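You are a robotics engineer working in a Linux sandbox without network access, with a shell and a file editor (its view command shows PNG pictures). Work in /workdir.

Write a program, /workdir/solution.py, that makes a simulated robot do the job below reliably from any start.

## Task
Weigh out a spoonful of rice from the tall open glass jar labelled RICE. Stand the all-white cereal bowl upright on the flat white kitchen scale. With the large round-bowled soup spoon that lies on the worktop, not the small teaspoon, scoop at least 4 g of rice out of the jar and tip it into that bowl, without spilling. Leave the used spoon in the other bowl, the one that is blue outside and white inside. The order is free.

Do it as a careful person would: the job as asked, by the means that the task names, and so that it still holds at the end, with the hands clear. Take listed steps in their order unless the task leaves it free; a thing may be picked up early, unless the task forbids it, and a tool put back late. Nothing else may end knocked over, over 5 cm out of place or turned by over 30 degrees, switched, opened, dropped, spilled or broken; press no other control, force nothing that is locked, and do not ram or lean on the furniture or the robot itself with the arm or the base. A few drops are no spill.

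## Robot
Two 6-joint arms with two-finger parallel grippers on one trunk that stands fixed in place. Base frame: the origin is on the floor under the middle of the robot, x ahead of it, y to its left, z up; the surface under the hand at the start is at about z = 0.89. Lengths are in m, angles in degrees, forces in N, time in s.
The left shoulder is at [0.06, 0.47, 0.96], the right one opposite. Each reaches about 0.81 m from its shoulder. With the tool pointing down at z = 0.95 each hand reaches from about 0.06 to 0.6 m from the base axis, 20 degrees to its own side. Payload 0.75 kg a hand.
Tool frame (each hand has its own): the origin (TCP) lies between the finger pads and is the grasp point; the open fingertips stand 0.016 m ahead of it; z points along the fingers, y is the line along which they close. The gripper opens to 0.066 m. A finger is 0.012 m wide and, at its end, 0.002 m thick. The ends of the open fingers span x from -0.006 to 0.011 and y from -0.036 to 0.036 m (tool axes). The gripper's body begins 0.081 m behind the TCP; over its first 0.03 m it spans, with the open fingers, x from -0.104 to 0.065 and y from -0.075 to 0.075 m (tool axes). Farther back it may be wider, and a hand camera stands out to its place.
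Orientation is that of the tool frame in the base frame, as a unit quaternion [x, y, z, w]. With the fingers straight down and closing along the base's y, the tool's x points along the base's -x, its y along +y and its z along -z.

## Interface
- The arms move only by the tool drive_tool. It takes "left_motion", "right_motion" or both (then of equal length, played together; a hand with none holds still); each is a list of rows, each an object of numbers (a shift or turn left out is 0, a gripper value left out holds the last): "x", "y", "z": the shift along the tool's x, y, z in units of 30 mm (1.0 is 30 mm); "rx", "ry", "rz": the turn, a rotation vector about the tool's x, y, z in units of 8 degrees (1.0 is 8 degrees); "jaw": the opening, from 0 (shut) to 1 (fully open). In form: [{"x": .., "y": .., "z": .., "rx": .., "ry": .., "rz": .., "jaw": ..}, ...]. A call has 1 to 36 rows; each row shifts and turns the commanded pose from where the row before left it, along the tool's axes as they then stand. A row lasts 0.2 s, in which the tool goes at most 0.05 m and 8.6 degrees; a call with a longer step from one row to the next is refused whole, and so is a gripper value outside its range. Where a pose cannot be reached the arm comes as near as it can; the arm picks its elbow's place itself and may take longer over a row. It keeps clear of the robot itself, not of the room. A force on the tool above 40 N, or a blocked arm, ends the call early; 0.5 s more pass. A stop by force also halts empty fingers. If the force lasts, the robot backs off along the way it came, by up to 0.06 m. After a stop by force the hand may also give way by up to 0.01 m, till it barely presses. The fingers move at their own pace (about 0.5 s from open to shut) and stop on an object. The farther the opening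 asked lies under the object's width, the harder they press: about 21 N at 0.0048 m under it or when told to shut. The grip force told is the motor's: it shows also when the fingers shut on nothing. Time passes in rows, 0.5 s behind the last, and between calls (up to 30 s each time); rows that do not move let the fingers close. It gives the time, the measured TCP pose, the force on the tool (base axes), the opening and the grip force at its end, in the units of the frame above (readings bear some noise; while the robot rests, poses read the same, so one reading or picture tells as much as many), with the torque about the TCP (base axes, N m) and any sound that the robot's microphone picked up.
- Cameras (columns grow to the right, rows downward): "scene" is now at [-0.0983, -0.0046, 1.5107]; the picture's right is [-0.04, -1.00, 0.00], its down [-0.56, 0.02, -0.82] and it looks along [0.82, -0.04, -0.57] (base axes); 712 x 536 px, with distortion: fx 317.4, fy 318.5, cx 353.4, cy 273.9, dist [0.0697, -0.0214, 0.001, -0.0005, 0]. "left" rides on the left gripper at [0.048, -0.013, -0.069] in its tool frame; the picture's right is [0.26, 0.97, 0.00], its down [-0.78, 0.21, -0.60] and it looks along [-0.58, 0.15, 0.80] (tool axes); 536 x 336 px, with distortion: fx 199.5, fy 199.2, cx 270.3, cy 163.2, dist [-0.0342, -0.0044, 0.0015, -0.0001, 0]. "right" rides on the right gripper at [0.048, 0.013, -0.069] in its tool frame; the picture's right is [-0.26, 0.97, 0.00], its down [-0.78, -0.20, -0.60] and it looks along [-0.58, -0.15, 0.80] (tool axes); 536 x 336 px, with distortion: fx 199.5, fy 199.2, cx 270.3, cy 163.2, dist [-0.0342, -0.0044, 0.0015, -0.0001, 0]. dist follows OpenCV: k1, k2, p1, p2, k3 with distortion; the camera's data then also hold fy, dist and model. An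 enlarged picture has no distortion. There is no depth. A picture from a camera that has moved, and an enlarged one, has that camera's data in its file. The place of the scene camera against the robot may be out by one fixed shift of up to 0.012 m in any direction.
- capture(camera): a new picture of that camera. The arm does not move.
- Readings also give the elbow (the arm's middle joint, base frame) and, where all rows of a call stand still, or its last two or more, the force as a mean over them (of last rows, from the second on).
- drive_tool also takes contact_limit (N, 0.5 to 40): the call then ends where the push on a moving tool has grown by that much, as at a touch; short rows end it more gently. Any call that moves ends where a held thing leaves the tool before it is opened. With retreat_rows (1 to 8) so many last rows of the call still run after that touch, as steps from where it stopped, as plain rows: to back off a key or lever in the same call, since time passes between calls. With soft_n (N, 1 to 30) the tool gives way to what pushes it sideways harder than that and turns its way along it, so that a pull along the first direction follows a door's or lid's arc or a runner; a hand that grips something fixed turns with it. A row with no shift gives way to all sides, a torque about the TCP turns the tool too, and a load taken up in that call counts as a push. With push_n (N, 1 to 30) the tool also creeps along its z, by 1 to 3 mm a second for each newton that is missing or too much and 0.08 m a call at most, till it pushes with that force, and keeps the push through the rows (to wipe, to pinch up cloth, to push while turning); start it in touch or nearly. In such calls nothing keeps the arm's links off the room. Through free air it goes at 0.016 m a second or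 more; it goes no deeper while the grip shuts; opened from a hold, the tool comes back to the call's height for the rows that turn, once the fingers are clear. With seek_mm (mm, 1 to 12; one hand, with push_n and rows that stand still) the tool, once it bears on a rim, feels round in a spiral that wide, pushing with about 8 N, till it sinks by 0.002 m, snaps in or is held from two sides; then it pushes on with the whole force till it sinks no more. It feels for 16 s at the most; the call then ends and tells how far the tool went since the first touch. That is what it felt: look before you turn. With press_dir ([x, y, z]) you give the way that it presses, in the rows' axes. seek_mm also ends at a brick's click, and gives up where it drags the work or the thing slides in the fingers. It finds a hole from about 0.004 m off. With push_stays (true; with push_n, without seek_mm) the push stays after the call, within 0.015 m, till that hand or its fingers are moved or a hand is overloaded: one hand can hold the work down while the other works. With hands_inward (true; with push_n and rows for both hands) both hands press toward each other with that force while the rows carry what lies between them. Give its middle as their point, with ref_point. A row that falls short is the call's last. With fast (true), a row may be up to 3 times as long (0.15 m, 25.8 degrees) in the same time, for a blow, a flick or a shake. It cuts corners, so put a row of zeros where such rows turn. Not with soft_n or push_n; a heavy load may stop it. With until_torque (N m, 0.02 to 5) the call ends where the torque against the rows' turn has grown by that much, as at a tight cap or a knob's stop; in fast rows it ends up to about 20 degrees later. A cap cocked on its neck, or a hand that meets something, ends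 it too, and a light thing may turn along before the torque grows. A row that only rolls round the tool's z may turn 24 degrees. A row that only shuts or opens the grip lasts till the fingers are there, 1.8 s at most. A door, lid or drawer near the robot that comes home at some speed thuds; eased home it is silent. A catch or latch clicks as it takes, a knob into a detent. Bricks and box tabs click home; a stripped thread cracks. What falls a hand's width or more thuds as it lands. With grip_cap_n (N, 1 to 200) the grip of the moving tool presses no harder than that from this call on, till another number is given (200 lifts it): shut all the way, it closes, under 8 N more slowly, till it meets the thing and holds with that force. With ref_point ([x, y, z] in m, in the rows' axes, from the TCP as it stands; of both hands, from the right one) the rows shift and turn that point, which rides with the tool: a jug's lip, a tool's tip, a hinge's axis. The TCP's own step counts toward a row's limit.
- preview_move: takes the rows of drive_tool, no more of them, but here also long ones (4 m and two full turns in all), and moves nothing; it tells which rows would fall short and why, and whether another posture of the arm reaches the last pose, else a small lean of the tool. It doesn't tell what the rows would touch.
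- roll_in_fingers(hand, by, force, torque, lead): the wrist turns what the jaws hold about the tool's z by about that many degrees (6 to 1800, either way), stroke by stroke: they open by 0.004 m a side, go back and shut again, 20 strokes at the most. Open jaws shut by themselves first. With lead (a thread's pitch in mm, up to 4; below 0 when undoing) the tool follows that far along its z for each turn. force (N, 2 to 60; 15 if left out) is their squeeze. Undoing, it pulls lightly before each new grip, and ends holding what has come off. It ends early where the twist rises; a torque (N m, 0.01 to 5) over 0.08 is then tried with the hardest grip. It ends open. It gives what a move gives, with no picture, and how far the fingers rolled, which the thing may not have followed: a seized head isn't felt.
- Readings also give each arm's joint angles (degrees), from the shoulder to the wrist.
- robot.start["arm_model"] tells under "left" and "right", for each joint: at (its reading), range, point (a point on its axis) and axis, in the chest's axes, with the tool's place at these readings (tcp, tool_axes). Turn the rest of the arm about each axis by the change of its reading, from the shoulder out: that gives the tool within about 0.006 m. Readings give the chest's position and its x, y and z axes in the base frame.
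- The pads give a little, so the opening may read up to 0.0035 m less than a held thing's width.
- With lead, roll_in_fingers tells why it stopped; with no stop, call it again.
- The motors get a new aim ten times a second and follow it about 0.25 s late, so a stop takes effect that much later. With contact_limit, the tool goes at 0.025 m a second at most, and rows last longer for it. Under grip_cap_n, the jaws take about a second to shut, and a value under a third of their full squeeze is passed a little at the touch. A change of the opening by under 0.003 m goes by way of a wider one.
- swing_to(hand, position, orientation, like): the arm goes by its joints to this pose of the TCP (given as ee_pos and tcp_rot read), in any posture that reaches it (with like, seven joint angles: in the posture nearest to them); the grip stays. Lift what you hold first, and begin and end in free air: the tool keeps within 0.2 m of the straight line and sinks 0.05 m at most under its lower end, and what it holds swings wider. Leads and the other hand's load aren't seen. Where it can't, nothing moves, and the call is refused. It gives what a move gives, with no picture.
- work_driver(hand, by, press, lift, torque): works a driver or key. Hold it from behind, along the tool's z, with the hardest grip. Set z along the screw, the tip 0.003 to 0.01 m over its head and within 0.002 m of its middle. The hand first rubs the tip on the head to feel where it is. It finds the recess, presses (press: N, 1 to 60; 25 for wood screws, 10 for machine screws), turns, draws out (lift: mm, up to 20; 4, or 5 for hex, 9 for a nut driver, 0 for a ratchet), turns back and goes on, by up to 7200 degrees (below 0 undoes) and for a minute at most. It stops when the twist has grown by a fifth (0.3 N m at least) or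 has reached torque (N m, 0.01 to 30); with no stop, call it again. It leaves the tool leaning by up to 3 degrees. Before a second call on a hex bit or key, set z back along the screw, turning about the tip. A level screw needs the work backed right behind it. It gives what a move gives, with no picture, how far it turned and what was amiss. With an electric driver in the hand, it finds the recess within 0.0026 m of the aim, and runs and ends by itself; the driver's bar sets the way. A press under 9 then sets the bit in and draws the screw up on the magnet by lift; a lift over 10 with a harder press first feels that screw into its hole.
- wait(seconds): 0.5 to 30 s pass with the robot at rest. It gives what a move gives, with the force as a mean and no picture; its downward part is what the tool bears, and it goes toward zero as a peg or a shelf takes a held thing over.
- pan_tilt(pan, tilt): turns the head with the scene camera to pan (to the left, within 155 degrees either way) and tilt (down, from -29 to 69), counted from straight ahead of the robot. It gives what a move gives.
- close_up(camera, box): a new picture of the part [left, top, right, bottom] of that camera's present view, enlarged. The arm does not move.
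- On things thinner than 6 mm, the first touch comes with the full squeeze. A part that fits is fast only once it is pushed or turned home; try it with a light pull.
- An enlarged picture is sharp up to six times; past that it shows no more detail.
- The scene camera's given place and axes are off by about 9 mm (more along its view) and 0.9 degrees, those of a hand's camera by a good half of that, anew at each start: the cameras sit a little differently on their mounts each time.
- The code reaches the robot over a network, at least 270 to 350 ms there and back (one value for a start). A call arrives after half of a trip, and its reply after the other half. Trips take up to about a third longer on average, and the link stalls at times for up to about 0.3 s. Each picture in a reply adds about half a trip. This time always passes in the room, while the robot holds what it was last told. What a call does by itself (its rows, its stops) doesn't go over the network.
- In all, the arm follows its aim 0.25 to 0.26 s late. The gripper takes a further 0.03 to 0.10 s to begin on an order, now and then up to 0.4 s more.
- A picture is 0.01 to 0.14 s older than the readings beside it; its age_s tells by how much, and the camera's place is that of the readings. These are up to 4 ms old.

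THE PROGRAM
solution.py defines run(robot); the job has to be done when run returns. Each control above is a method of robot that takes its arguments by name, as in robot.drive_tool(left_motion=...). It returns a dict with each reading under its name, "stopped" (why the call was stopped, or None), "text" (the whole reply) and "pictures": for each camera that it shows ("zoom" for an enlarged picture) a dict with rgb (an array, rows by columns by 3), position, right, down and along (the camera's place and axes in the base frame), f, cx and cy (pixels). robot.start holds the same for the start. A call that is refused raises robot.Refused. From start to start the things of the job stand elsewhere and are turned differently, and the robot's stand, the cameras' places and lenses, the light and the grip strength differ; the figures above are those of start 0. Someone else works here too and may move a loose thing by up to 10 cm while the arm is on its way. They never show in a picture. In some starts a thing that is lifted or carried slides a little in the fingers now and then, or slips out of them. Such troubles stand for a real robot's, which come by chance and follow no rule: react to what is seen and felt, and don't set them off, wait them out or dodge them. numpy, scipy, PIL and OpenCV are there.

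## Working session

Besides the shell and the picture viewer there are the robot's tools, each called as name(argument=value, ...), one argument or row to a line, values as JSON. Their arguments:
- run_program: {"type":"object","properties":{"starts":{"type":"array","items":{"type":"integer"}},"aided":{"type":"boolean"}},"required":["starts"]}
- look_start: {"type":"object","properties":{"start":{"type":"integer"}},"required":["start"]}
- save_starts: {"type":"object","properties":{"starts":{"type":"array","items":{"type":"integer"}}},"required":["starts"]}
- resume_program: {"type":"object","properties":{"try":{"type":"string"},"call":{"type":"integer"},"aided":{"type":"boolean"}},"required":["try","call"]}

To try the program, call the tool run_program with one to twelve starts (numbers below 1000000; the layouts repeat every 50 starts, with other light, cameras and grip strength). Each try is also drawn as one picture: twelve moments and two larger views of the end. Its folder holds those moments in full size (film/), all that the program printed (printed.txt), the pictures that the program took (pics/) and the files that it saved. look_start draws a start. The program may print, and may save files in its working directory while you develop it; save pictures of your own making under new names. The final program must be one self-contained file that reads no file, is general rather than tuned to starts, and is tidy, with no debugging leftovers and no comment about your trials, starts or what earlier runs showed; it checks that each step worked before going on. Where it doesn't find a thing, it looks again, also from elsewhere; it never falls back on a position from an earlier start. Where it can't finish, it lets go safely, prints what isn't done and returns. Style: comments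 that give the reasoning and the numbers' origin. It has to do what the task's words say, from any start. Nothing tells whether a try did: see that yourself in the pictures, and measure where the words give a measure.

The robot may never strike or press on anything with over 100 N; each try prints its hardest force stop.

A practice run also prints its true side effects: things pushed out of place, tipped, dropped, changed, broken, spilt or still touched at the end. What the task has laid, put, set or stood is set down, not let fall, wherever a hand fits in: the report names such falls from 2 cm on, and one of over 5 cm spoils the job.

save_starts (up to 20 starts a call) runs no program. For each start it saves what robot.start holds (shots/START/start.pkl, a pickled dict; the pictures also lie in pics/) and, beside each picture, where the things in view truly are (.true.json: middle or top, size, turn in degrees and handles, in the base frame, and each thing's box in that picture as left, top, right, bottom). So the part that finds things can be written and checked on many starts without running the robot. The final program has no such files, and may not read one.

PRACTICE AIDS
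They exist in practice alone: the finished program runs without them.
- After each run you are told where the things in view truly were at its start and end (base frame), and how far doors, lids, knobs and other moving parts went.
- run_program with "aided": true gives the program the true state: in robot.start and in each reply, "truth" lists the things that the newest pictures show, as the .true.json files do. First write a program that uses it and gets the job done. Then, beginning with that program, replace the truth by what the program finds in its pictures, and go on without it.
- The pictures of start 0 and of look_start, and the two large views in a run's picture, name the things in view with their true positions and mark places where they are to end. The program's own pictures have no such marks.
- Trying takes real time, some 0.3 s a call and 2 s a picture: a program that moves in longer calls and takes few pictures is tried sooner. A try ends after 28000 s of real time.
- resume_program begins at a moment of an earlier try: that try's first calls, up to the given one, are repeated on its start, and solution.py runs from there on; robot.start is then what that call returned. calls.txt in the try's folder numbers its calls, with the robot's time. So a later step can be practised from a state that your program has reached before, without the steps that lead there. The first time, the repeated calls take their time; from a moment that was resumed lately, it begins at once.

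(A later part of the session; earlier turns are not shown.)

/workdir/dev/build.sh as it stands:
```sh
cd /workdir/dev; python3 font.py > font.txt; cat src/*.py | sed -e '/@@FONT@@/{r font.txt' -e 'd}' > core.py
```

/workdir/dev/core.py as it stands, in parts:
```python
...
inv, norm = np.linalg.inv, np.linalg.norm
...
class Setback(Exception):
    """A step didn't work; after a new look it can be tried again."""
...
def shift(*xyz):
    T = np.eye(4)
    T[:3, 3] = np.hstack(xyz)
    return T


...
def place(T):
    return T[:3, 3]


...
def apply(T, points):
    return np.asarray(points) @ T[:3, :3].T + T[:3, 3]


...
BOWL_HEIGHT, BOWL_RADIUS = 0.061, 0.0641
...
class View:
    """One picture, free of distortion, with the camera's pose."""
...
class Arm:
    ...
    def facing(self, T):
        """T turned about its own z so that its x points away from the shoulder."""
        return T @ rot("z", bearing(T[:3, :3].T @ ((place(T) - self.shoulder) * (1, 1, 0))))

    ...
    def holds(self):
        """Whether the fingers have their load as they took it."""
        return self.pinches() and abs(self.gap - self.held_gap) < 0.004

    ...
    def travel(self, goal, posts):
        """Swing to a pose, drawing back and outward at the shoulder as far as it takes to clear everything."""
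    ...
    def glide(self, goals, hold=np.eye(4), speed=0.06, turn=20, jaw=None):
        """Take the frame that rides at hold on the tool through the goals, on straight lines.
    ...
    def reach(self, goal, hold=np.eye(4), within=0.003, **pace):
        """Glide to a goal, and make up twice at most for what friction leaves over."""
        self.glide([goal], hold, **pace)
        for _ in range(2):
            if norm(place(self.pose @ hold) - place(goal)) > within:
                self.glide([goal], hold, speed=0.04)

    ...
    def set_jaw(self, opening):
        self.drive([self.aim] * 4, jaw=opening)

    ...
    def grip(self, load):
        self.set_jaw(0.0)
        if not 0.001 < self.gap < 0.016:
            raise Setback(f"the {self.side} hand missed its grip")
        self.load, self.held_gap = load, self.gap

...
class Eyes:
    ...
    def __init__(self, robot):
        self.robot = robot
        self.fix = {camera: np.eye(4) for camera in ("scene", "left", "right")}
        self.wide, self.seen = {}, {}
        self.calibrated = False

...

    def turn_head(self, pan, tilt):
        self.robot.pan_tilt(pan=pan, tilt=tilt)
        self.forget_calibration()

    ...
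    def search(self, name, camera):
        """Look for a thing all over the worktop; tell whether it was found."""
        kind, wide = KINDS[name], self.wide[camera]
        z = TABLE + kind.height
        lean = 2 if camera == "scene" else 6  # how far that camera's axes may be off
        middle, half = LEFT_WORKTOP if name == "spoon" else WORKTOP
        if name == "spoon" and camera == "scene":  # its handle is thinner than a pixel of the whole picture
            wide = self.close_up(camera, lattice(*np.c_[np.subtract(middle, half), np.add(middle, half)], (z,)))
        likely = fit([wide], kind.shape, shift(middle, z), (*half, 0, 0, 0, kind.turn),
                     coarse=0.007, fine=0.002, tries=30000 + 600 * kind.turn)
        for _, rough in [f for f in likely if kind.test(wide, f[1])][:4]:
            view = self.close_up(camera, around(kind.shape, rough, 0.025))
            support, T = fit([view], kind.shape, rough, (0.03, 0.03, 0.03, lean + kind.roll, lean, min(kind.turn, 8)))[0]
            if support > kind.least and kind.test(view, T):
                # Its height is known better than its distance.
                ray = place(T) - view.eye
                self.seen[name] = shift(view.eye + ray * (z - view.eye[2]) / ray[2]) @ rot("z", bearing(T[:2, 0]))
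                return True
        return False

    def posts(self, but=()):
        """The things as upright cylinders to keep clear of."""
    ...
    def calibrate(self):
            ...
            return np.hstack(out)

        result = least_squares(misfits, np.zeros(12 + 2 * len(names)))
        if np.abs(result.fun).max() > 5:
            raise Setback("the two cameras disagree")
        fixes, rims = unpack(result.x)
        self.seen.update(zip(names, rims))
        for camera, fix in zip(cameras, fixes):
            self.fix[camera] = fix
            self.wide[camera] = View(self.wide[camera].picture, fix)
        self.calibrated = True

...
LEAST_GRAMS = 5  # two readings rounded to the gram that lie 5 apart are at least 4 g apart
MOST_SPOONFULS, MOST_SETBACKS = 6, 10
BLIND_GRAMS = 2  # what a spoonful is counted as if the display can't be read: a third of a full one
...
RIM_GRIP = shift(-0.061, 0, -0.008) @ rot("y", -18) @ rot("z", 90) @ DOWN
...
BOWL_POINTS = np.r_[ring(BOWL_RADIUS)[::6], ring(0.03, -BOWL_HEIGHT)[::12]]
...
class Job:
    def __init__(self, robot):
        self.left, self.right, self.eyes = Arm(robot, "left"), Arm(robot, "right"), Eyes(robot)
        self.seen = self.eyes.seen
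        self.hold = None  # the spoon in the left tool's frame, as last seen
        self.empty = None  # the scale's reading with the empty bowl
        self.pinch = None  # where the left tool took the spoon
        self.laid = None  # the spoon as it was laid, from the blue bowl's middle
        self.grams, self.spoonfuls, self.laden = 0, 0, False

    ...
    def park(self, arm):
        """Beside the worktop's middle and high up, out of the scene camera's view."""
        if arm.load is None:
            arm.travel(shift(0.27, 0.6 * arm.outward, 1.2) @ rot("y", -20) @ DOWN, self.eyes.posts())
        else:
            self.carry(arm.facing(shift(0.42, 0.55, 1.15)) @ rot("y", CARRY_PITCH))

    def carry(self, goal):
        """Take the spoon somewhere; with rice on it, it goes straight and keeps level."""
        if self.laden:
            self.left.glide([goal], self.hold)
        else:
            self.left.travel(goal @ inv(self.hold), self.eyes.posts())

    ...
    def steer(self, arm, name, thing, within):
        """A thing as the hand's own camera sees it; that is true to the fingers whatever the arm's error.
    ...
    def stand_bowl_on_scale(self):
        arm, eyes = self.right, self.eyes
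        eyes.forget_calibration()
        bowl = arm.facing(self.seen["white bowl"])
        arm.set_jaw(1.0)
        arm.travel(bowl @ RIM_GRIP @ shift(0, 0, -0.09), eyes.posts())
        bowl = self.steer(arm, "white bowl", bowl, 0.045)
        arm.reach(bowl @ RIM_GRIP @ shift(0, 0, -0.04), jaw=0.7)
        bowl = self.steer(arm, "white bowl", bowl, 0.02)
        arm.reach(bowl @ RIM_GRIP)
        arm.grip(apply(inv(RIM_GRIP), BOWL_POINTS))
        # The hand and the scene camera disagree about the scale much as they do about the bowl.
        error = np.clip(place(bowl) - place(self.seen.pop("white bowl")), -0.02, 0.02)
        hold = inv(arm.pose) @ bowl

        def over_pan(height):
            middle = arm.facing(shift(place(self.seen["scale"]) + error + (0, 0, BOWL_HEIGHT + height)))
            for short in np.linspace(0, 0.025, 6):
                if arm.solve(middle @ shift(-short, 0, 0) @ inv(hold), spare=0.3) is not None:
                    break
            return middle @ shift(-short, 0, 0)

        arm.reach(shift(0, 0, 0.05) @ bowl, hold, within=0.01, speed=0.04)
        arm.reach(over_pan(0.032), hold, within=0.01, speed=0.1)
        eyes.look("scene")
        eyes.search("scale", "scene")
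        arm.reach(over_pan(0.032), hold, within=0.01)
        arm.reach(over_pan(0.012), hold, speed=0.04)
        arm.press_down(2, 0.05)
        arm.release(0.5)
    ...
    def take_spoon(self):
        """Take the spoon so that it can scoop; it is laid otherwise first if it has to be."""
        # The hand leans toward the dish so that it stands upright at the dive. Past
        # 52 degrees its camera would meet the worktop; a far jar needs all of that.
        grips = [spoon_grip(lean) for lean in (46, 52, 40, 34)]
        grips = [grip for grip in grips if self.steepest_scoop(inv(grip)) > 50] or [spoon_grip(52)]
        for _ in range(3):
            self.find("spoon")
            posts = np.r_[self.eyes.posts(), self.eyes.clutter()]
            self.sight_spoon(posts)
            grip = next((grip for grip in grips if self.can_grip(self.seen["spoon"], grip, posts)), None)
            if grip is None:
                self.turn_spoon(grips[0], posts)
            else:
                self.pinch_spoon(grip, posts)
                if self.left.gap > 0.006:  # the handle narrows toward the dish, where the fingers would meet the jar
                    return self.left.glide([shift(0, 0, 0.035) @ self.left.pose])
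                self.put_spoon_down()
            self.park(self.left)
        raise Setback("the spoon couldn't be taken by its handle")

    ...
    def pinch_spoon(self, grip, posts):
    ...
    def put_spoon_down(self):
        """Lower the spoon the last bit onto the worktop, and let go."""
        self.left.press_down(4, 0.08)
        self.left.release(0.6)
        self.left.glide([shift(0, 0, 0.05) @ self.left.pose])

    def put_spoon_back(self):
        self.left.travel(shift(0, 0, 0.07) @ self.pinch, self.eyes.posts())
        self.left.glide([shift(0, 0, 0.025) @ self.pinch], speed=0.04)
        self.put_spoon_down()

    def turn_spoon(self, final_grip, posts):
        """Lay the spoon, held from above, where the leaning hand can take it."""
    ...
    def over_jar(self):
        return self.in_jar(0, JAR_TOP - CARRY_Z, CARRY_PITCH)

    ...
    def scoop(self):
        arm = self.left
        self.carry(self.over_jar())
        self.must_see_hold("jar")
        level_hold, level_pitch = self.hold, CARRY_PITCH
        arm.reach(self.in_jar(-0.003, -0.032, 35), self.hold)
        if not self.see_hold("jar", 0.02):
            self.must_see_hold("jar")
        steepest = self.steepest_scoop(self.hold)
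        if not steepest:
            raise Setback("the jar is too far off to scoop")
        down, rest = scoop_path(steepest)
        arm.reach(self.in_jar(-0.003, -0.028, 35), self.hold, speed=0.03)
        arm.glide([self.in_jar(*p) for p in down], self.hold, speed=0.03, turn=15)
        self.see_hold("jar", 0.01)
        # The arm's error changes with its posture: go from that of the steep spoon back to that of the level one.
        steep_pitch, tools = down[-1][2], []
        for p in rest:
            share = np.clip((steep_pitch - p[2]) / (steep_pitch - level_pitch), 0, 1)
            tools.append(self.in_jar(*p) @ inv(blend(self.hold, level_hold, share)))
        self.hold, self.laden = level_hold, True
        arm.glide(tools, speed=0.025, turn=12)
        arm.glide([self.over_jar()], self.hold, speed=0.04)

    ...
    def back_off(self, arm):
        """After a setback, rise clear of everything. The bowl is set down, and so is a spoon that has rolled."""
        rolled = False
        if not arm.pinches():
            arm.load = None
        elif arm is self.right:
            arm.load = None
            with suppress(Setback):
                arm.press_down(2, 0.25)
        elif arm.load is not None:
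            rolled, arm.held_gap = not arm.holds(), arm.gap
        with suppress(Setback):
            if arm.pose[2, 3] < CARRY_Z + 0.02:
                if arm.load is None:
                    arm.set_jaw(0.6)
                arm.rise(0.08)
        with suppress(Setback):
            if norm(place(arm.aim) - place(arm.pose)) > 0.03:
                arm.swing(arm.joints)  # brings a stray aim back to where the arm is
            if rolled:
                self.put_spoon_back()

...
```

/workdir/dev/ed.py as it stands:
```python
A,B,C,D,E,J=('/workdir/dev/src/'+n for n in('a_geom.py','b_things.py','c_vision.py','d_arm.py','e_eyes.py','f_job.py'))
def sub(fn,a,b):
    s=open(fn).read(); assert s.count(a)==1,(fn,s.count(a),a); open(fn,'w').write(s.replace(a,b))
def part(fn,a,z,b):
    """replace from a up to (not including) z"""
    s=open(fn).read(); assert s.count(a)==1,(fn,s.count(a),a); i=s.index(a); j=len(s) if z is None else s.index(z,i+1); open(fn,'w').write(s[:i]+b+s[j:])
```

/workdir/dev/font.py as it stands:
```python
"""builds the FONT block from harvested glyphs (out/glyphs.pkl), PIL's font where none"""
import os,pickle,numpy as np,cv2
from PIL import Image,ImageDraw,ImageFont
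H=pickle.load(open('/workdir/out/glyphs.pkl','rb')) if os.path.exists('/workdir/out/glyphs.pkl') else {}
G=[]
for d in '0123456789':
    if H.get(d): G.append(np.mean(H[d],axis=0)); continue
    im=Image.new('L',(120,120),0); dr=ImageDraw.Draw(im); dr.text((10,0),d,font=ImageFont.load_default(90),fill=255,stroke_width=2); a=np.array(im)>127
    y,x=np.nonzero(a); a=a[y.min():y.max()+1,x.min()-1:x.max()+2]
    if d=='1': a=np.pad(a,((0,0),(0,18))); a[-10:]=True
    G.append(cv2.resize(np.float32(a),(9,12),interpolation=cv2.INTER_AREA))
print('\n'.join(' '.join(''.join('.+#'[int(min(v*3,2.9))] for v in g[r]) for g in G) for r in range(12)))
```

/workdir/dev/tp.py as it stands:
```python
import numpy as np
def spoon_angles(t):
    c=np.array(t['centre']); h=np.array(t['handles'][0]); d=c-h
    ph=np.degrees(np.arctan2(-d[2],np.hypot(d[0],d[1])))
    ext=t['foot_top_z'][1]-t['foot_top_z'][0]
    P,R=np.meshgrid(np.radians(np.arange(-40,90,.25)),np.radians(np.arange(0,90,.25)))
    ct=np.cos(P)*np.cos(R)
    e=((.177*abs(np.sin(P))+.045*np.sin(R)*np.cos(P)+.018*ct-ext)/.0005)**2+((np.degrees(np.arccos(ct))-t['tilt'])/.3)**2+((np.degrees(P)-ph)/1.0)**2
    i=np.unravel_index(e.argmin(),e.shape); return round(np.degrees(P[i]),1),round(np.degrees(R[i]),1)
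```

```bash
cd /workdir/dev; cat > p3.py <<'EOF'
from ed import *
part(E,'''        self.fix = {camera: np.eye(4)''','    def turn_head','''        self.offset = np.zeros(3)  # from the scene camera's given place to its true one
        self.wide, self.seen = {}, {}
        self.forget_calibration()

    def forget_calibration(self):
        self.fix = {"scene": shift(self.offset), "left": np.eye(4), "right": np.eye(4)}
        self.calibrated = False

    def correct(self, error):
        """Shift the scene camera, and with it what it has seen along the worktop."""
        self.offset = self.offset + error
        self.seen.update({name: shift(error[:2], 0) @ T for name, T in self.seen.items()})
        self.forget_calibration()

''')
sub(E,'''                # Its height is known better than its distance.
''','''                if (name, camera) == ("scale", "scene"):  # large enough to tell the camera's true height
                    self.correct(np.array([0, 0, z - T[2, 3]]))
                    T[2, 3] = z
                # Its height is known better than its distance.
''')
sub(E,'''            self.fix[camera] = fix
            self.wide[camera] = View(self.wide[camera].picture, fix)''','''            self.fix[camera] = fix @ self.fix[camera]
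            self.wide[camera] = View(self.wide[camera].picture, self.fix[camera])''')
part(J,'        eyes.forget_calibration()\n        bowl = arm.facing','            for short in','''        bowl = arm.facing(self.seen["white bowl"])
        arm.set_jaw(1.0)
        arm.travel(bowl @ RIM_GRIP @ shift(0, 0, -0.09), eyes.posts())
        bowl = self.steer(arm, "white bowl", bowl, 0.1)
        # If it isn't where the scene camera saw it, it was moved, or that camera is off; then a new look gives the same.
        earlier, self.miss = self.miss, (place(bowl) - place(self.seen["white bowl"]))[:2]
        if min(norm(self.miss), norm(self.miss - earlier)) > 0.022:
            raise Setback("the white bowl isn't where it was seen")
        arm.reach(bowl @ RIM_GRIP @ shift(0, 0, -0.04), jaw=0.7)
        bowl = self.steer(arm, "white bowl", bowl, 0.02)
        eyes.correct((place(bowl) - place(self.seen["white bowl"])) * (1, 1, 0))
        arm.reach(bowl @ RIM_GRIP)
        arm.grip(apply(inv(RIM_GRIP), BOWL_POINTS))
        bowl = arm.facing(self.seen.pop("white bowl"))
        hold = inv(arm.pose) @ bowl

        def over_pan(height):
            middle = arm.facing(shift(0, 0, BOWL_HEIGHT + height) @ self.seen["scale"])
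''')
sub(J,'''        self.pinch = None  #''','''        self.miss = np.zeros(2)  # how far from its place in the scene picture the hand last saw the white bowl
        self.pinch = None  #''')
sub(J,'''            if grip is None:
                self.turn_spoon(grips[0], posts)
            else:
                self.pinch_spoon(grip, posts)
                if self.left.gap > 0.006:  # the handle narrows toward the dish, where the fingers would meet the jar
                    return self.left.glide([shift(0, 0, 0.035) @ self.left.pose])
                self.put_spoon_down()
            self.park(self.left)
        raise Setback("the spoon couldn't be taken by its handle")''','''            if grip is not None:
                self.pinch_spoon(grip, posts)
                return self.left.glide([shift(0, 0, 0.035) @ self.left.pose])
            self.turn_spoon(grips[0], posts)
            self.park(self.left)
        raise Setback("the spoon doesn't come to lie where it can be taken")''')
sub(J,'''        arm = self.left
        self.carry(self.over_jar())
''','''        arm = self.left
        if arm.gap < 0.006:  # the handle is so narrow only near the dish, where the fingers would meet the jar
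            self.put_spoon_back()
            raise Setback("the spoon is held too short")
        self.carry(self.over_jar())
''')
sub(J,'MOST_SPOONFULS, MOST_SETBACKS = 6, 10','MOST_SPOONFULS, MOST_SETBACKS = 8, 12')
sub(J,'rolled, arm.held_gap = not arm.holds(), arm.gap','rolled, arm.held_gap = arm.gap < 0.003, arm.gap  # the handle is 2 mm thick')
EOF
python3 p3.py; sh build.sh; timeout 300 python3 mock.py 0 5 12 23 39 | cut -c1-150
```

```text
0 ok pinches 2 [('lean', 0, 1), ('lean', 52, 1), 45, (0.01, 1, 20), (25, -10)] t 176 calls 78 minc 0.041 roll/row 3 minp 31 cpu 2
5 ok pinches 2 [('lean', 0, 1), ('lean', 46, 1), 53, (0.01, 1, 30), (29, -20)] t 184 calls 81 minc 0.041 roll/row 3 minp 28 cpu 2
12 ok pinches 2 [('lean', -20, 0), ('lean', 46, 1), 53, (0.01, 1, 30), (29, 0)] t 186 calls 82 minc 0.035 roll/row 4 minp 44 cpu 2
23 ok pinches 1 [('lean', 46, 1), 51, (0.01, 1, 10), (25, -20)] t 144 calls 64 minc 0.028 roll/row 7 minp 18 cpu 1
39 ok pinches 2 [('lean', 0, 0), ('lean', 46, 1), 53, (0.01, 1, 10), (29, 0)] t 183 calls 80 minc 0.026 roll/row 7 minp 33 cpu 2
```

```bash
cd /workdir; ls; cat dev/build.sh; wc -l dev/src/*.py; cat solution.py; cat dev/spy.py
```

```text
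dev
out
pics
runs
shots
solution.py
start0
cd /workdir/dev; python3 font.py > font.txt; cat src/*.py | sed -e '/@@FONT@@/{r font.txt' -e 'd}' > core.py
  103 dev/src/a_geom.py
  105 dev/src/b_things.py
  204 dev/src/c_vision.py
  226 dev/src/d_arm.py
  175 dev/src/e_eyes.py
  482 dev/src/f_job.py
 1295 total
import sys; sys.path.insert(0,'/workdir/dev')
import spy
def run(robot): spy.run(robot)
"""dev wrapper: logs calls, fits and errors against the truth"""
import sys,os,pickle,time,traceback
import numpy as np, cv2
import core
from core import *
from tp import spoon_angles
np.set_printoptions(precision=1,suppress=True,linewidth=220)
LOG=[None]
def print(*a,**k):
    if LOG[0] is None: LOG[0]=open('log.txt','w')
    LOG[0].write(' '.join(map(str,a))+'\n'); LOG[0].flush()
def both(*a):
    import builtins; builtins.print(*a); print('>>',*a)
def true_poses(truth):
    out={'bowl':[],'jar':[],'scale':[],'spoon':[]}
    for t in truth:
        n=t['name']
        if n=='cereal bowl': out['bowl'].append(shift(t['centre'])@shift(0,0,.030))
        if n=='rice jar': out['jar'].append(shift(t['centre'])@shift(0,0,.0635))
        if n=='kitchen scale pan': out['scale'].append(shift(t['top'])@rot('z',t['yaw']+90))
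        if n=='soup spoon':
            p,r=spoon_angles(t)
            out['spoon']+=[shift(t['centre'])@rot('z',t['yaw'])@rot('y',p)@rot('x',s*r)@shift(.064,0,.0045) for s in (1,-1)]
    return out
GROUP=dict(bowl_shape='bowl',ring_shape='jar',jar_shape='jar',scale_shape='scale',display_shape='scale',spoon_shape='spoon',held_spoon_shape='spoon')
class Spy:
    def __init__(s,robot):
        s.r=robot; s.start=robot.start; s.Refused=robot.Refused; s.log=[]; s.truth=robot.start.get('truth',[]); s.n=0; s.t=0; s.last=robot.start
    def __getattr__(s,name):
        def f(**kw):
            s.n+=1
            try: r=getattr(s.r,name)(**kw)
            except s.Refused as e:
                print(f'  [{s.n}] {name} REFUSED {e}'); raise
            if 'truth' in r: s.truth=r['truth']
            s.t=r.get('t',s.t)
            for cam,p in (r.get('pictures') or {}).items(): p['cam']=kw.get('camera'); p['call']=s.n; p['truth']=r.get('truth')
            if 'left_ee_pos' in r: s.last=r
            who=[f.name for f in traceback.extract_stack() if f.filename.endswith('core.py')]
            s.log.append(dict(n=s.n,name=name,kw=kw,who=who,r={k:v for k,v in r.items() if k!='pictures'}))
            if name in('drive_tool','swing_to'):
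                h=kw.get('hand') or ('left' if 'left_motion' in kw else 'right')
                print(f"  [{s.n}] t={s.t:.0f} {'/'.join(who[2:])} {h} {np.array(r[h+'_ee_pos'])*1000} q{np.round(np.delete(r[h+'_joint angles'],2))} F{np.array(r[h+'_ft_force'])} gap {r[h+'_finger_gap']*1000:.1f}",r['stopped'] or '', [l for l in r['text'].split('\n') if 'sound' in l.lower() or 'heard' in l.lower()] or '')
            return r
        return f
def install(spy):
    os.makedirs('fits',exist_ok=True); real=core.fit; count=[0]
    def fit(views,shape,guess,spread,**kw):
        t=time.process_time(); res=real(views,shape,guess,spread,**kw); count[0]+=1
        who=[f.name for f in traceback.extract_stack() if f.filename.endswith('core.py')]
        name=shape.__name__; T=res[0][1]
        truth=sum([v.picture.get('truth') or [] for v in views],[])
        c=true_poses(truth).get(GROUP.get(name),[])
        G=min(c,key=lambda G:norm(place(G)-place(T))+1e-4*norm(turn_of(inv(G)@T))) if c else None
        err='' if G is None else f'err {(place(T)-place(G))*1000} rot {turn_of(inv(G)@T) if GROUP[name] in("spoon","scale") else np.degrees(T[:2,2])}'
        print(f"F{count[0]} {'/'.join(who[2:])} {name} {[v.picture.get('cam') for v in views]} sup {' '.join('%.2f'%r[0] for r in res[:4])} at {place(T)*1000} moved {(place(T)-place(guess))*1000} {err} {time.process_time()-t:.1f}s",flush=True)
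        pics=[]
        for v in views:
            p=dict(v.picture); f=f"fits/p{p['call']:03d}.png"
            if not os.path.exists(f): cv2.imwrite(f,np.ascontiguousarray(p['rgb'][:,:,::-1]))
            p['rgb']=f; p['pose']=v.pose; pics.append(p)
        pickle.dump(dict(pics=pics,shape=name,guess=guess,spread=spread,kw=kw,res=res,true=G,who=who),open(f'fits/{count[0]:03d}.pkl','wb'))
        return res
    core.fit=fit
    gr=core.grams_on
    def grams_on(*a):
        g=gr(*a); both('grams',g); return g
    core.grams_on=grams_on
    chk=core.Arm.check
    def check(arm,reply):
        spy.log[-1]['aim']=arm.aim.copy(); spy.log[-1]['side']=arm.side; return chk(arm,reply)
    core.Arm.check=check
def run(robot,body=None):
    spy=Spy(robot); install(spy); core.print=both
    try: (body or core.run)(spy)
    finally: pickle.dump(spy.log,open('log.pkl','wb'))
```

```bash
cd /workdir/dev/src; cat a_geom.py b_things.py c_vision.py
```

```text
"""Weigh out a spoonful of rice.

The right hand stands the white bowl on the scale and then holds its camera as a
second eye beside the scene camera. The left hand takes the soup spoon, scoops,
tips the rice into the bowl till the scale shows enough, and lays the spoon in
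the blue bowl.

The arms lie up to 2 cm and 6 degrees from where they are read, so every close
move is steered by pictures taken just before it: the outline of each thing is
fitted to the edges in them. Poses are 4 x 4 matrices in the base frame; lengths
are in m and angles in degrees.
"""
from collections import namedtuple
from contextlib import suppress
from itertools import product

import cv2
import numpy as np
from scipy.optimize import least_squares
from scipy.spatial.transform import Rotation

inv, norm = np.linalg.inv, np.linalg.norm
RNG = np.random.default_rng(0)


class Setback(Exception):
    """A step didn't work; after a new look it can be tried again."""


# ---------------------------------------------------------------- geometry

def shift(*xyz):
    T = np.eye(4)
    T[:3, 3] = np.hstack(xyz)
    return T


def rot(axis, degrees=1.0):
    """A turn about "x", "y" or "z", or by a multiple of a rotation vector."""
    if isinstance(axis, str):
        axis = np.eye(3)["xyz".index(axis)]
    T = np.eye(4)
    T[:3, :3] = Rotation.from_rotvec(np.multiply(axis, degrees), degrees=True).as_matrix()
    return T


def place(T):
    return T[:3, 3]


def turn_of(T):
    return Rotation.from_matrix(T[:3, :3]).as_rotvec(degrees=True)


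def apply(T, points):
    return np.asarray(points) @ T[:3, :3].T + T[:3, 3]


def unit(v):
    return v / norm(v, axis=-1, keepdims=True)


def bearing(v):
    return np.degrees(np.arctan2(v[1], v[0]))


def wrap(degrees):
    return (degrees + 180) % 360 - 180


def apart(A, B):
    """The distance between two poses, seen from above."""
    return norm(A[:2, 3] - B[:2, 3])


def blend(A, B, share):
    T = A @ rot(turn_of(inv(A) @ B), share)
    T[:3, 3] = place(A) + share * (place(B) - place(A))
    return T


def between(poses, step, turn):
    """Close-set poses on straight lines through the given ones."""
    out = poses[:1]
    for A, B in zip(poses, poses[1:]):
        n = int(max(norm(place(B) - place(A)) / step, norm(turn_of(inv(A) @ B)) / turn)) + 1
        out += [blend(A, B, (k + 1) / n) for k in range(n)]
    return out


def lattice(xs, ys, zs):
    return np.array(list(product(xs, ys, zs)), float)


def distance_to(points, posts):
    """Each point's distance to the nearest upright cylinder (x, y, radius, top)."""
    posts = np.reshape(posts, (-1, 4))
    side = norm(points[:, None, :2] - posts[:, :2], axis=2) - posts[:, 2]
    above = points[:, None, 2] - posts[:, 3]
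    outside = np.hypot(np.maximum(side, 0), np.maximum(above, 0))
    return (outside + np.minimum(np.maximum(side, above), 0)).min(1, initial=1.0)


# -------------------------------------------------------------- the things
# Sizes are measured on the things. A shape is a function of the eye's place in
# the thing's frame; it gives the edges seen from there as rows of a point and
# a direction.

TABLE = 0.89

# Bowls: the origin is the middle of the rim.
BOWL_HEIGHT, BOWL_RADIUS = 0.061, 0.0641
BOWL_WALL = ((0.0650, 0), (0.0634, -0.010), (0.0590, -0.022), (0.0508, -0.036), (0.040, -0.047), (0.030, -0.054))

# Jar: its glass mouth is nearly invisible, so the origin is the middle of the
# wire ring round its neck. The rice lies 0.05 m under the mouth.
RING_HEIGHT, RING_RADIUS = 0.1425, 0.0363
MOUTH_OVER_RING, MOUTH_RADIUS = 0.0155, 0.0325
JAR_RADIUS, JAR_TOP = 0.045, TABLE + RING_HEIGHT + MOUTH_OVER_RING

# Scale: the origin is the middle of the pan; the display lies toward -x.
SCALE_HEIGHT, SCALE_FRONT, DISPLAY_X = 0.018, -0.128, -0.104

# Spoon: the origin is the middle of its dish at rim level, x points to the tip.
# The handle is given as x, z and half its width.
DISH = np.array([0.024, 0.0225, 0.0135])
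HANDLE = np.array([(-0.025, 0.0010, 0.0034), (-0.034, 0.0023, 0.0026), (-0.044, 0.0033, 0.0026),
                   (-0.058, 0.0019, 0.0027), (-0.078, -0.0023, 0.0035), (-0.098, -0.0059, 0.0044),
                   (-0.115, -0.0101, 0.0054), (-0.132, -0.0121, 0.0059), (-0.147, -0.0111, 0.0048)])
SPOON_POINTS = np.r_[lattice((-0.015, 0.02), (-0.018, 0.018), (-0.008,)), lattice((-0.05, -0.1, -0.15), (0,), (-0.01,))]


def ring(radius, z=0.0):
    a = np.linspace(0, 2 * np.pi, 48, endpoint=False)
    return np.c_[radius * np.cos(a), radius * np.sin(a), np.full(48, z)]


def line(points, step, closed=False):
    """Evenly spaced edge points along a line."""
    if closed:
        points = np.r_[points, points[:1]]
    s = np.r_[0, np.cumsum(norm(np.diff(points, axis=0), axis=1))]
    t = np.linspace(0, s[-1], round(s[-1] / step) + 2)
    p = np.column_stack([np.interp(t, s, column) for column in points.T])
    return np.c_[(p[1:] + p[:-1]) / 2, unit(np.diff(p, axis=0))]


def silhouette(points, eye, step):
    """The outline of a convex body."""
    ahead = unit(points.mean(0) - eye)
    right, down = np.linalg.svd(ahead[None])[2][1:]
    rays = points - eye
    flat = np.c_[rays @ right, rays @ down] / (rays @ ahead)[:, None]
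    hull = cv2.convexHull(np.float32(1000 * flat), returnPoints=False)[:, 0]
    return line(points[hull], step, closed=True)


def strip(middle, eye, half_width, half_height):
    """Both edges of a rod with an oval cross-section."""
    across = unit(np.cross(middle[:, :3] - eye, middle[:, 3:]))
    level = (across * unit(np.cross((0, 0, 1), middle[:, 3:]))).sum(1) ** 2
    half = np.sqrt(half_width ** 2 * level + half_height ** 2 * (1 - level))[:, None]
    return np.vstack([np.c_[middle[:, :3] + side * half * across, middle[:, 3:]] for side in (1, -1)])


def bowl_shape(eye):
    wall = silhouette(np.vstack([ring(r, z) for r, z in BOWL_WALL]), eye, 0.008)
    return np.r_[strip(line(ring(BOWL_RADIUS), 0.01, closed=True), eye, 0.0011, 0.0011), wall[wall[:, 2] < -0.004]]


def ring_shape(eye):
    return strip(line(ring(RING_RADIUS), 0.005, closed=True), eye, 0.0012, 0.0012)


def jar_shape(eye):
    """The ring, and the sides and foot of the rice under it."""
    rice = silhouette(np.r_[ring(0.042, -0.035), ring(0.042, 0.004 - RING_HEIGHT)], eye, 0.005)
    return np.r_[ring_shape(eye), rice[rice[:, 2] < -0.037]]


def display_shape(eye):
    """The display and the tare button beside it."""
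    display = lattice((-0.012, 0.012), (-0.030, 0.030), (0,))[[0, 1, 3, 2]] + (DISPLAY_X, 0, 0)
    button = ring(0.009, 0.002) + (DISPLAY_X, -0.055, 0)
    return np.r_[line(display, 0.004, closed=True), line(button, 0.003, closed=True)]


def scale_shape(eye):
    corners = np.vstack([ring(0.02) + c for c in lattice((SCALE_FRONT + 0.02, 0.072), (-0.065, 0.065), (-0.001,))])
    return np.r_[display_shape(eye), silhouette(corners, eye, 0.014)]


def spoon_shape(eye):
    dish = np.vstack([ring(np.sqrt(1 - k ** 1.3), -k) for k in (0, 0.2, 0.45, 0.7, 0.9, 0.99)]) * DISH
    outer, rim = silhouette(dish, eye, 0.004), line(dish[:48], 0.004, closed=True)
    inner = rim[norm(rim[:, None, :3] - outer[:, :3], axis=2).min(1) > 0.003]
    middle = line(np.insert(HANDLE[:, :2], 1, 0, axis=1), 0.005)
    sides = strip(middle, eye, np.interp(-middle[:, 0], -HANDLE[:, 0], HANDLE[:, 2]), 0.0012)
    end = line(ring(HANDLE[-1, 2])[14:35] + np.insert(HANDLE[-1, :2], 1, 0), 0.002)
    return np.r_[outer, inner, sides, end]


def held_spoon_shape(eye):
    """The part of the spoon that lies ahead of the fingers."""
    edges = spoon_shape(eye)
    return edges[edges[:, 0] > -0.09]


# ------------------------------------------------------------------ seeing

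class View:
    """One picture, free of distortion, with the camera's pose."""

    def __init__(self, picture, fix):
        self.picture = picture
        self.pose = shift(picture["position"])
        axes = np.c_[picture["right"], picture["down"], picture["along"]]
        self.pose[:3, :3] = Rotation.from_matrix(axes).as_matrix()
        self.pose = fix @ self.pose
        self.eye = place(self.pose)
        self.rgb = np.ascontiguousarray(picture["rgb"], np.uint8)
        self.f, self.centre = picture["f"], np.array([picture["cx"], picture["cy"]])
        self.lens = np.array([[self.f, 0, self.centre[0]], [0, picture.get("fy", self.f), self.centre[1]], [0, 0, 1]])
        self.dist = np.array(picture.get("dist", np.zeros(5)), float)
        if self.dist.any():
            # Doubled in size too, so that both edges of a thin handle show.
            self.f, self.centre = 2 * self.f, 2 * self.centre
            plain = np.array([[self.f, 0, self.centre[0]], [0, self.f, self.centre[1]], [0, 0, 1]])
            size = (2 * self.rgb.shape[1], 2 * self.rgb.shape[0])
            maps = cv2.initUndistortRectifyMap(self.lens, self.dist, None, plain, size, cv2.CV_32FC1)
            self.rgb = cv2.remap(self.rgb, *maps, cv2.INTER_CUBIC, borderMode=cv2.BORDER_REPLICATE)
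        self.edges, self.fields = self.find_edges(), {}

    def find_edges(self):
        """Thin edges, each as the cosine and sine of twice its direction.

        Faint and strong edges count alike once they stand out of the grain, so
        the light doesn't matter. When they are blurred, edges that run all ways,
        as in the rice, cancel out.
        """
        image = cv2.GaussianBlur(np.float32(self.rgb), (0, 0), 1.2)
        gx, gy = (cv2.Sobel(image, -1, *order, scale=1 / 8) for order in ((1, 0), (0, 1)))
        cos, sin = (gx * gx - gy * gy).mean(2), (2 * gx * gy).mean(2)
        power, angle = np.hypot(cos, sin), np.arctan2(sin, cos) / 2
        v, u = np.indices(power.shape, np.float32)
        crest = np.ones(power.shape, bool)
        for side in (1, -1):
            crest &= power >= cv2.remap(power, u + side * np.cos(angle), v + side * np.sin(angle), cv2.INTER_LINEAR)
        grain = 4 * np.sqrt(np.percentile(power, 30)) + 0.004 * image.mean(2) + 0.01
        return np.float32(np.dstack([-cos, -sin]) * (crest / (power + grain ** 2))[..., None])

    def field(self, blur):
        """The edges blurred by about so many pixels; a clean edge keeps the height 1."""
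        sigma = 1.2 * 2 ** (max(0, round(2 * np.log2(blur / 1.2))) / 2)
        if sigma not in self.fields:
            self.fields[sigma] = cv2.GaussianBlur(self.edges, (0, 0), sigma) * np.float32(np.sqrt(2 * np.pi) * sigma)
        return self.fields[sigma]

    def pixels(self, points):
        p = apply(inv(self.pose), points)
        return self.centre + self.f * p[..., :2] / np.maximum(p[..., 2:], 1e-3)

    def sample(self, image, points):
        return cv2.remap(image, np.float32(self.pixels(points)[None]), None, cv2.INTER_LINEAR)[0].astype(float)

    def box_round(self, points):
        """The part of the camera's own picture that holds these points."""
        uv = cv2.projectPoints(apply(inv(self.pose), points), np.zeros(3), np.zeros(3), self.lens, self.dist)[0][:, 0]
        size = np.array(np.shape(self.picture["rgb"])[1::-1])
        half = size / 2 * np.clip((np.ptp(uv, axis=0) / size).max(), 1 / 6, 1)  # sharp up to six times
        middle = np.clip((uv.min(0) + uv.max(0)) / 2, half, size - half)
        return [int(v) for v in np.r_[middle - half, middle + half]]

    def trace(self, poses, edges):
        """Where a shape's edges lie at each pose, which way they run, and how far off they are."""
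        local, edges = np.float32(inv(self.pose) @ poses), np.float32(edges)
        p = local[:, :3, :3] @ edges[:, :3].T + local[:, :3, 3:]
        d = local[:, :3, :3] @ edges[:, 3:].T
        depth = np.maximum(p[:, 2], 1e-3)
        x, y = p[:, 0] / depth, p[:, 1] / depth
        dx, dy = d[:, 0] - x * d[:, 2], d[:, 1] - y * d[:, 2]
        length = np.sqrt(dx * dx + dy * dy + 1e-12)
        return x, y, dx / length, dy / length, depth

    def support(self, poses, edges, blur):
        """For each pose, the share of the shape's edges that the picture shows within blur (m)."""
        x, y, dx, dy, depth = self.trace(poses, edges)
        field = self.field(blur * self.f / max(np.median(depth[:, 0]), 0.1))
        e = cv2.remap(field, np.float32(self.f * x + self.centre[0]), np.float32(self.f * y + self.centre[1]),
                      cv2.INTER_LINEAR)
        return np.minimum((dx * dx - dy * dy) * e[..., 0] + 2 * dx * dy * e[..., 1], 1).mean(1)

    def shows(self, shape, T):
        return self.support(T[None], shape(apply(inv(T), self.eye)), 0.001)[0]


def fit(views, shape, guess, spread, coarse=0.004, fine=0.001, tries=15000):
    """The poses at which a shape fits the views, as (support, pose), the best first.

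    spread bounds the search round the guess: three shifts and three turns in the
    guess's axes. Random poses are tried on blurred edges; the best of them then
    climb, each by itself, while the blur shrinks from coarse to fine.
    """
    spread = np.array(spread, float)

    def poses_of(steps):
        poses = np.tile(guess, (len(steps), 1, 1))
        poses[:, :3, 3] += steps[:, :3] @ guess[:3, :3].T
        poses[:, :3, :3] = guess[:3, :3] @ Rotation.from_rotvec(steps[:, 3:], degrees=True).as_matrix()
        return poses

    def edges_at(step):
        return [shape(apply(inv(poses_of(step[None])[0]), view.eye)) for view in views]

    def rate(steps, edges, blur):
        parts = map(poses_of, np.array_split(steps, 1 + len(steps) // 4000))
        support = np.hstack([np.mean([v.support(p, e, blur) for v, e in zip(views, edges)], axis=0) for p in parts])
        return support - (np.abs(steps) > spread).any(1)

    def climb(steps, edges, blurs, brood):
        # Moves are drawn so that each of them shifts the outline by about the blur.
        tiny = np.repeat([1e-4, 0.05], 3)
        nudged, slopes = poses_of(steps[0] + np.r_[np.zeros((1, 6)), np.diag(tiny)]), []
        for view, e in zip(views, edges):
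            x, y, dx, dy, depth = view.trace(nudged, e)
            slopes.append(((x[1:] - x[0]) * dy[0] - (y[1:] - y[0]) * dx[0]) * depth[0] * (spread / tiny)[:, None])
        slopes = np.hstack(slopes)
        for blur in blurs:
            root = np.linalg.cholesky(inv(slopes @ slopes.T / slopes.shape[1] / blur ** 2 + 9 * np.eye(6)))
            size = RNG.choice([0.15, 0.3, 0.6], (len(steps), brood, 1))
            size[:, 0] = 0
            tried = steps[:, None] + size * (RNG.standard_normal((len(steps), brood, 6)) @ root.T) * spread
            support = rate(tried.reshape(-1, 6), edges, blur).reshape(len(steps), brood)
            steps = tried[np.arange(len(steps)), support.argmax(1)]
        return steps, support.max(1)

    def best_distinct(steps, support, count):
        steps = steps[np.argsort(-support)[:40 * count]]
        marks = np.c_[steps[:, :3], 0.05 * np.radians(steps[:, 3:])]
        chosen, left = [], np.arange(len(steps))
        while len(left) and len(chosen) < count:
            chosen.append(left[0])
            left = left[norm(marks[left] - marks[left[0]], axis=1) > 2 * coarse]
        return steps[chosen]

    edges = edges_at(np.zeros(6))
    steps = RNG.uniform(-1, 1, (tries, 6)) * spread
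    steps = best_distinct(steps, rate(steps, edges, coarse), 80)
    middle = max(fine, coarse / 2.5)
    found = []
    for step in best_distinct(*climb(steps, edges, np.geomspace(coarse, middle, 10), 24), 8):
        for blurs in (np.geomspace(middle, fine, 6), [fine] * 4):
            (step,), (support,) = climb(step[None], edges_at(step), blurs, 100)
        found.append((float(support), poses_of(step[None])[0]))
    return sorted(found, key=lambda f: -f[0])


def blueness(view, bowl):
    """How much bluer a bowl's near outer wall is than its far inner wall (log of a ratio).

    The bluest part of the wall counts, as the jar may hide the rest. The blue bowl
    gives 0.25 to 0.65, the white one 0.05 at most.
    """
    facing = bowl @ rot("z", bearing(apply(inv(bowl), view.eye)))
    near = np.roll(ring(0.0625, -0.012), 8, axis=0)[:17]
    outside, inside = (view.sample(view.rgb, apply(facing, near * side)) + 3 for side in ((1, 1, 1), (-0.95, 0.95, 1)))
    return np.percentile(np.log(outside[:, 2] / outside[:, 0]), 85) - np.median(np.log(inside[:, 2] / inside[:, 0]))


def graininess(view, jar):
    """The share of edge pixels in the jar's lower half: rice is full of them, bare glass isn't."""
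    across = np.linspace(-0.02, 0.02, 9)
    inside = apply(jar, lattice(across, across, np.linspace(-0.11, -0.06, 9)))
    return view.sample(norm(view.edges, axis=2), inside).mean()


def darkness(view, spoon):
    """How much light a spoon gives back against what lies round it; steel on the white worktop gives half."""
    along = np.linspace(-0.06, -0.14, 9)
    on = np.r_[ring(0.016, -0.003)[::3], lattice(along, (0,), (-0.005,))]
    off = np.r_[ring(0.034, -0.01)[::3], lattice(along, (-0.018, 0.018), (-0.01,))]
    on, off = (np.median(view.sample(view.rgb, apply(spoon, points))) for points in (on, off))
    return (on + 1) / (off + 1)


# The display's digits from 0 to 9, each stretched to 9 by 12 cells.
FONT = """
@@FONT@@
"""
GLYPHS = [cv2.resize(np.float32([[".+#".find(c) for c in row] for row in FONT.split()[digit::10]]), (27, 36))
          for digit in range(10)]


def grams_on(view, scale):
    """The number on the display, or None."""
    cells = lattice(DISPLAY_X + np.linspace(0.011, -0.011, 88), np.linspace(0.028, -0.028, 224), (0,))
    grey = view.sample(view.rgb, apply(scale, cells)).mean(1).reshape(88, 224)
    ink = grey < 0.62 * cv2.blur(cv2.dilate(grey, np.ones((21, 21))), (21, 21))
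    columns = np.flatnonzero(ink.sum(0) > 2)
    if len(columns) < 30:
        return None
    number = ink[:, columns[0]:columns[np.diff(columns).argmax()] + 1]  # the widest gap is that before the unit
    number = number[number.sum(1) > 2]
    count = round(number.shape[1] / (0.78 * len(number) + 1))  # digits nearly touch, but all are equally wide
    if not 0 < count < 5:
        return None
    number = np.pad(cv2.resize(np.float32(number), (27 * count, 36), interpolation=cv2.INTER_AREA), ((2, 2), (5, 5)))
    likeness = np.array([[cv2.matchTemplate(number[:, 27 * k:27 * k + 37], glyph, cv2.TM_CCOEFF_NORMED).max()
                          for glyph in GLYPHS] for k in range(count)])
    return int("".join(map(str, likeness.argmax(1)))) if likeness.max(1).min() > 0.75 else None
```

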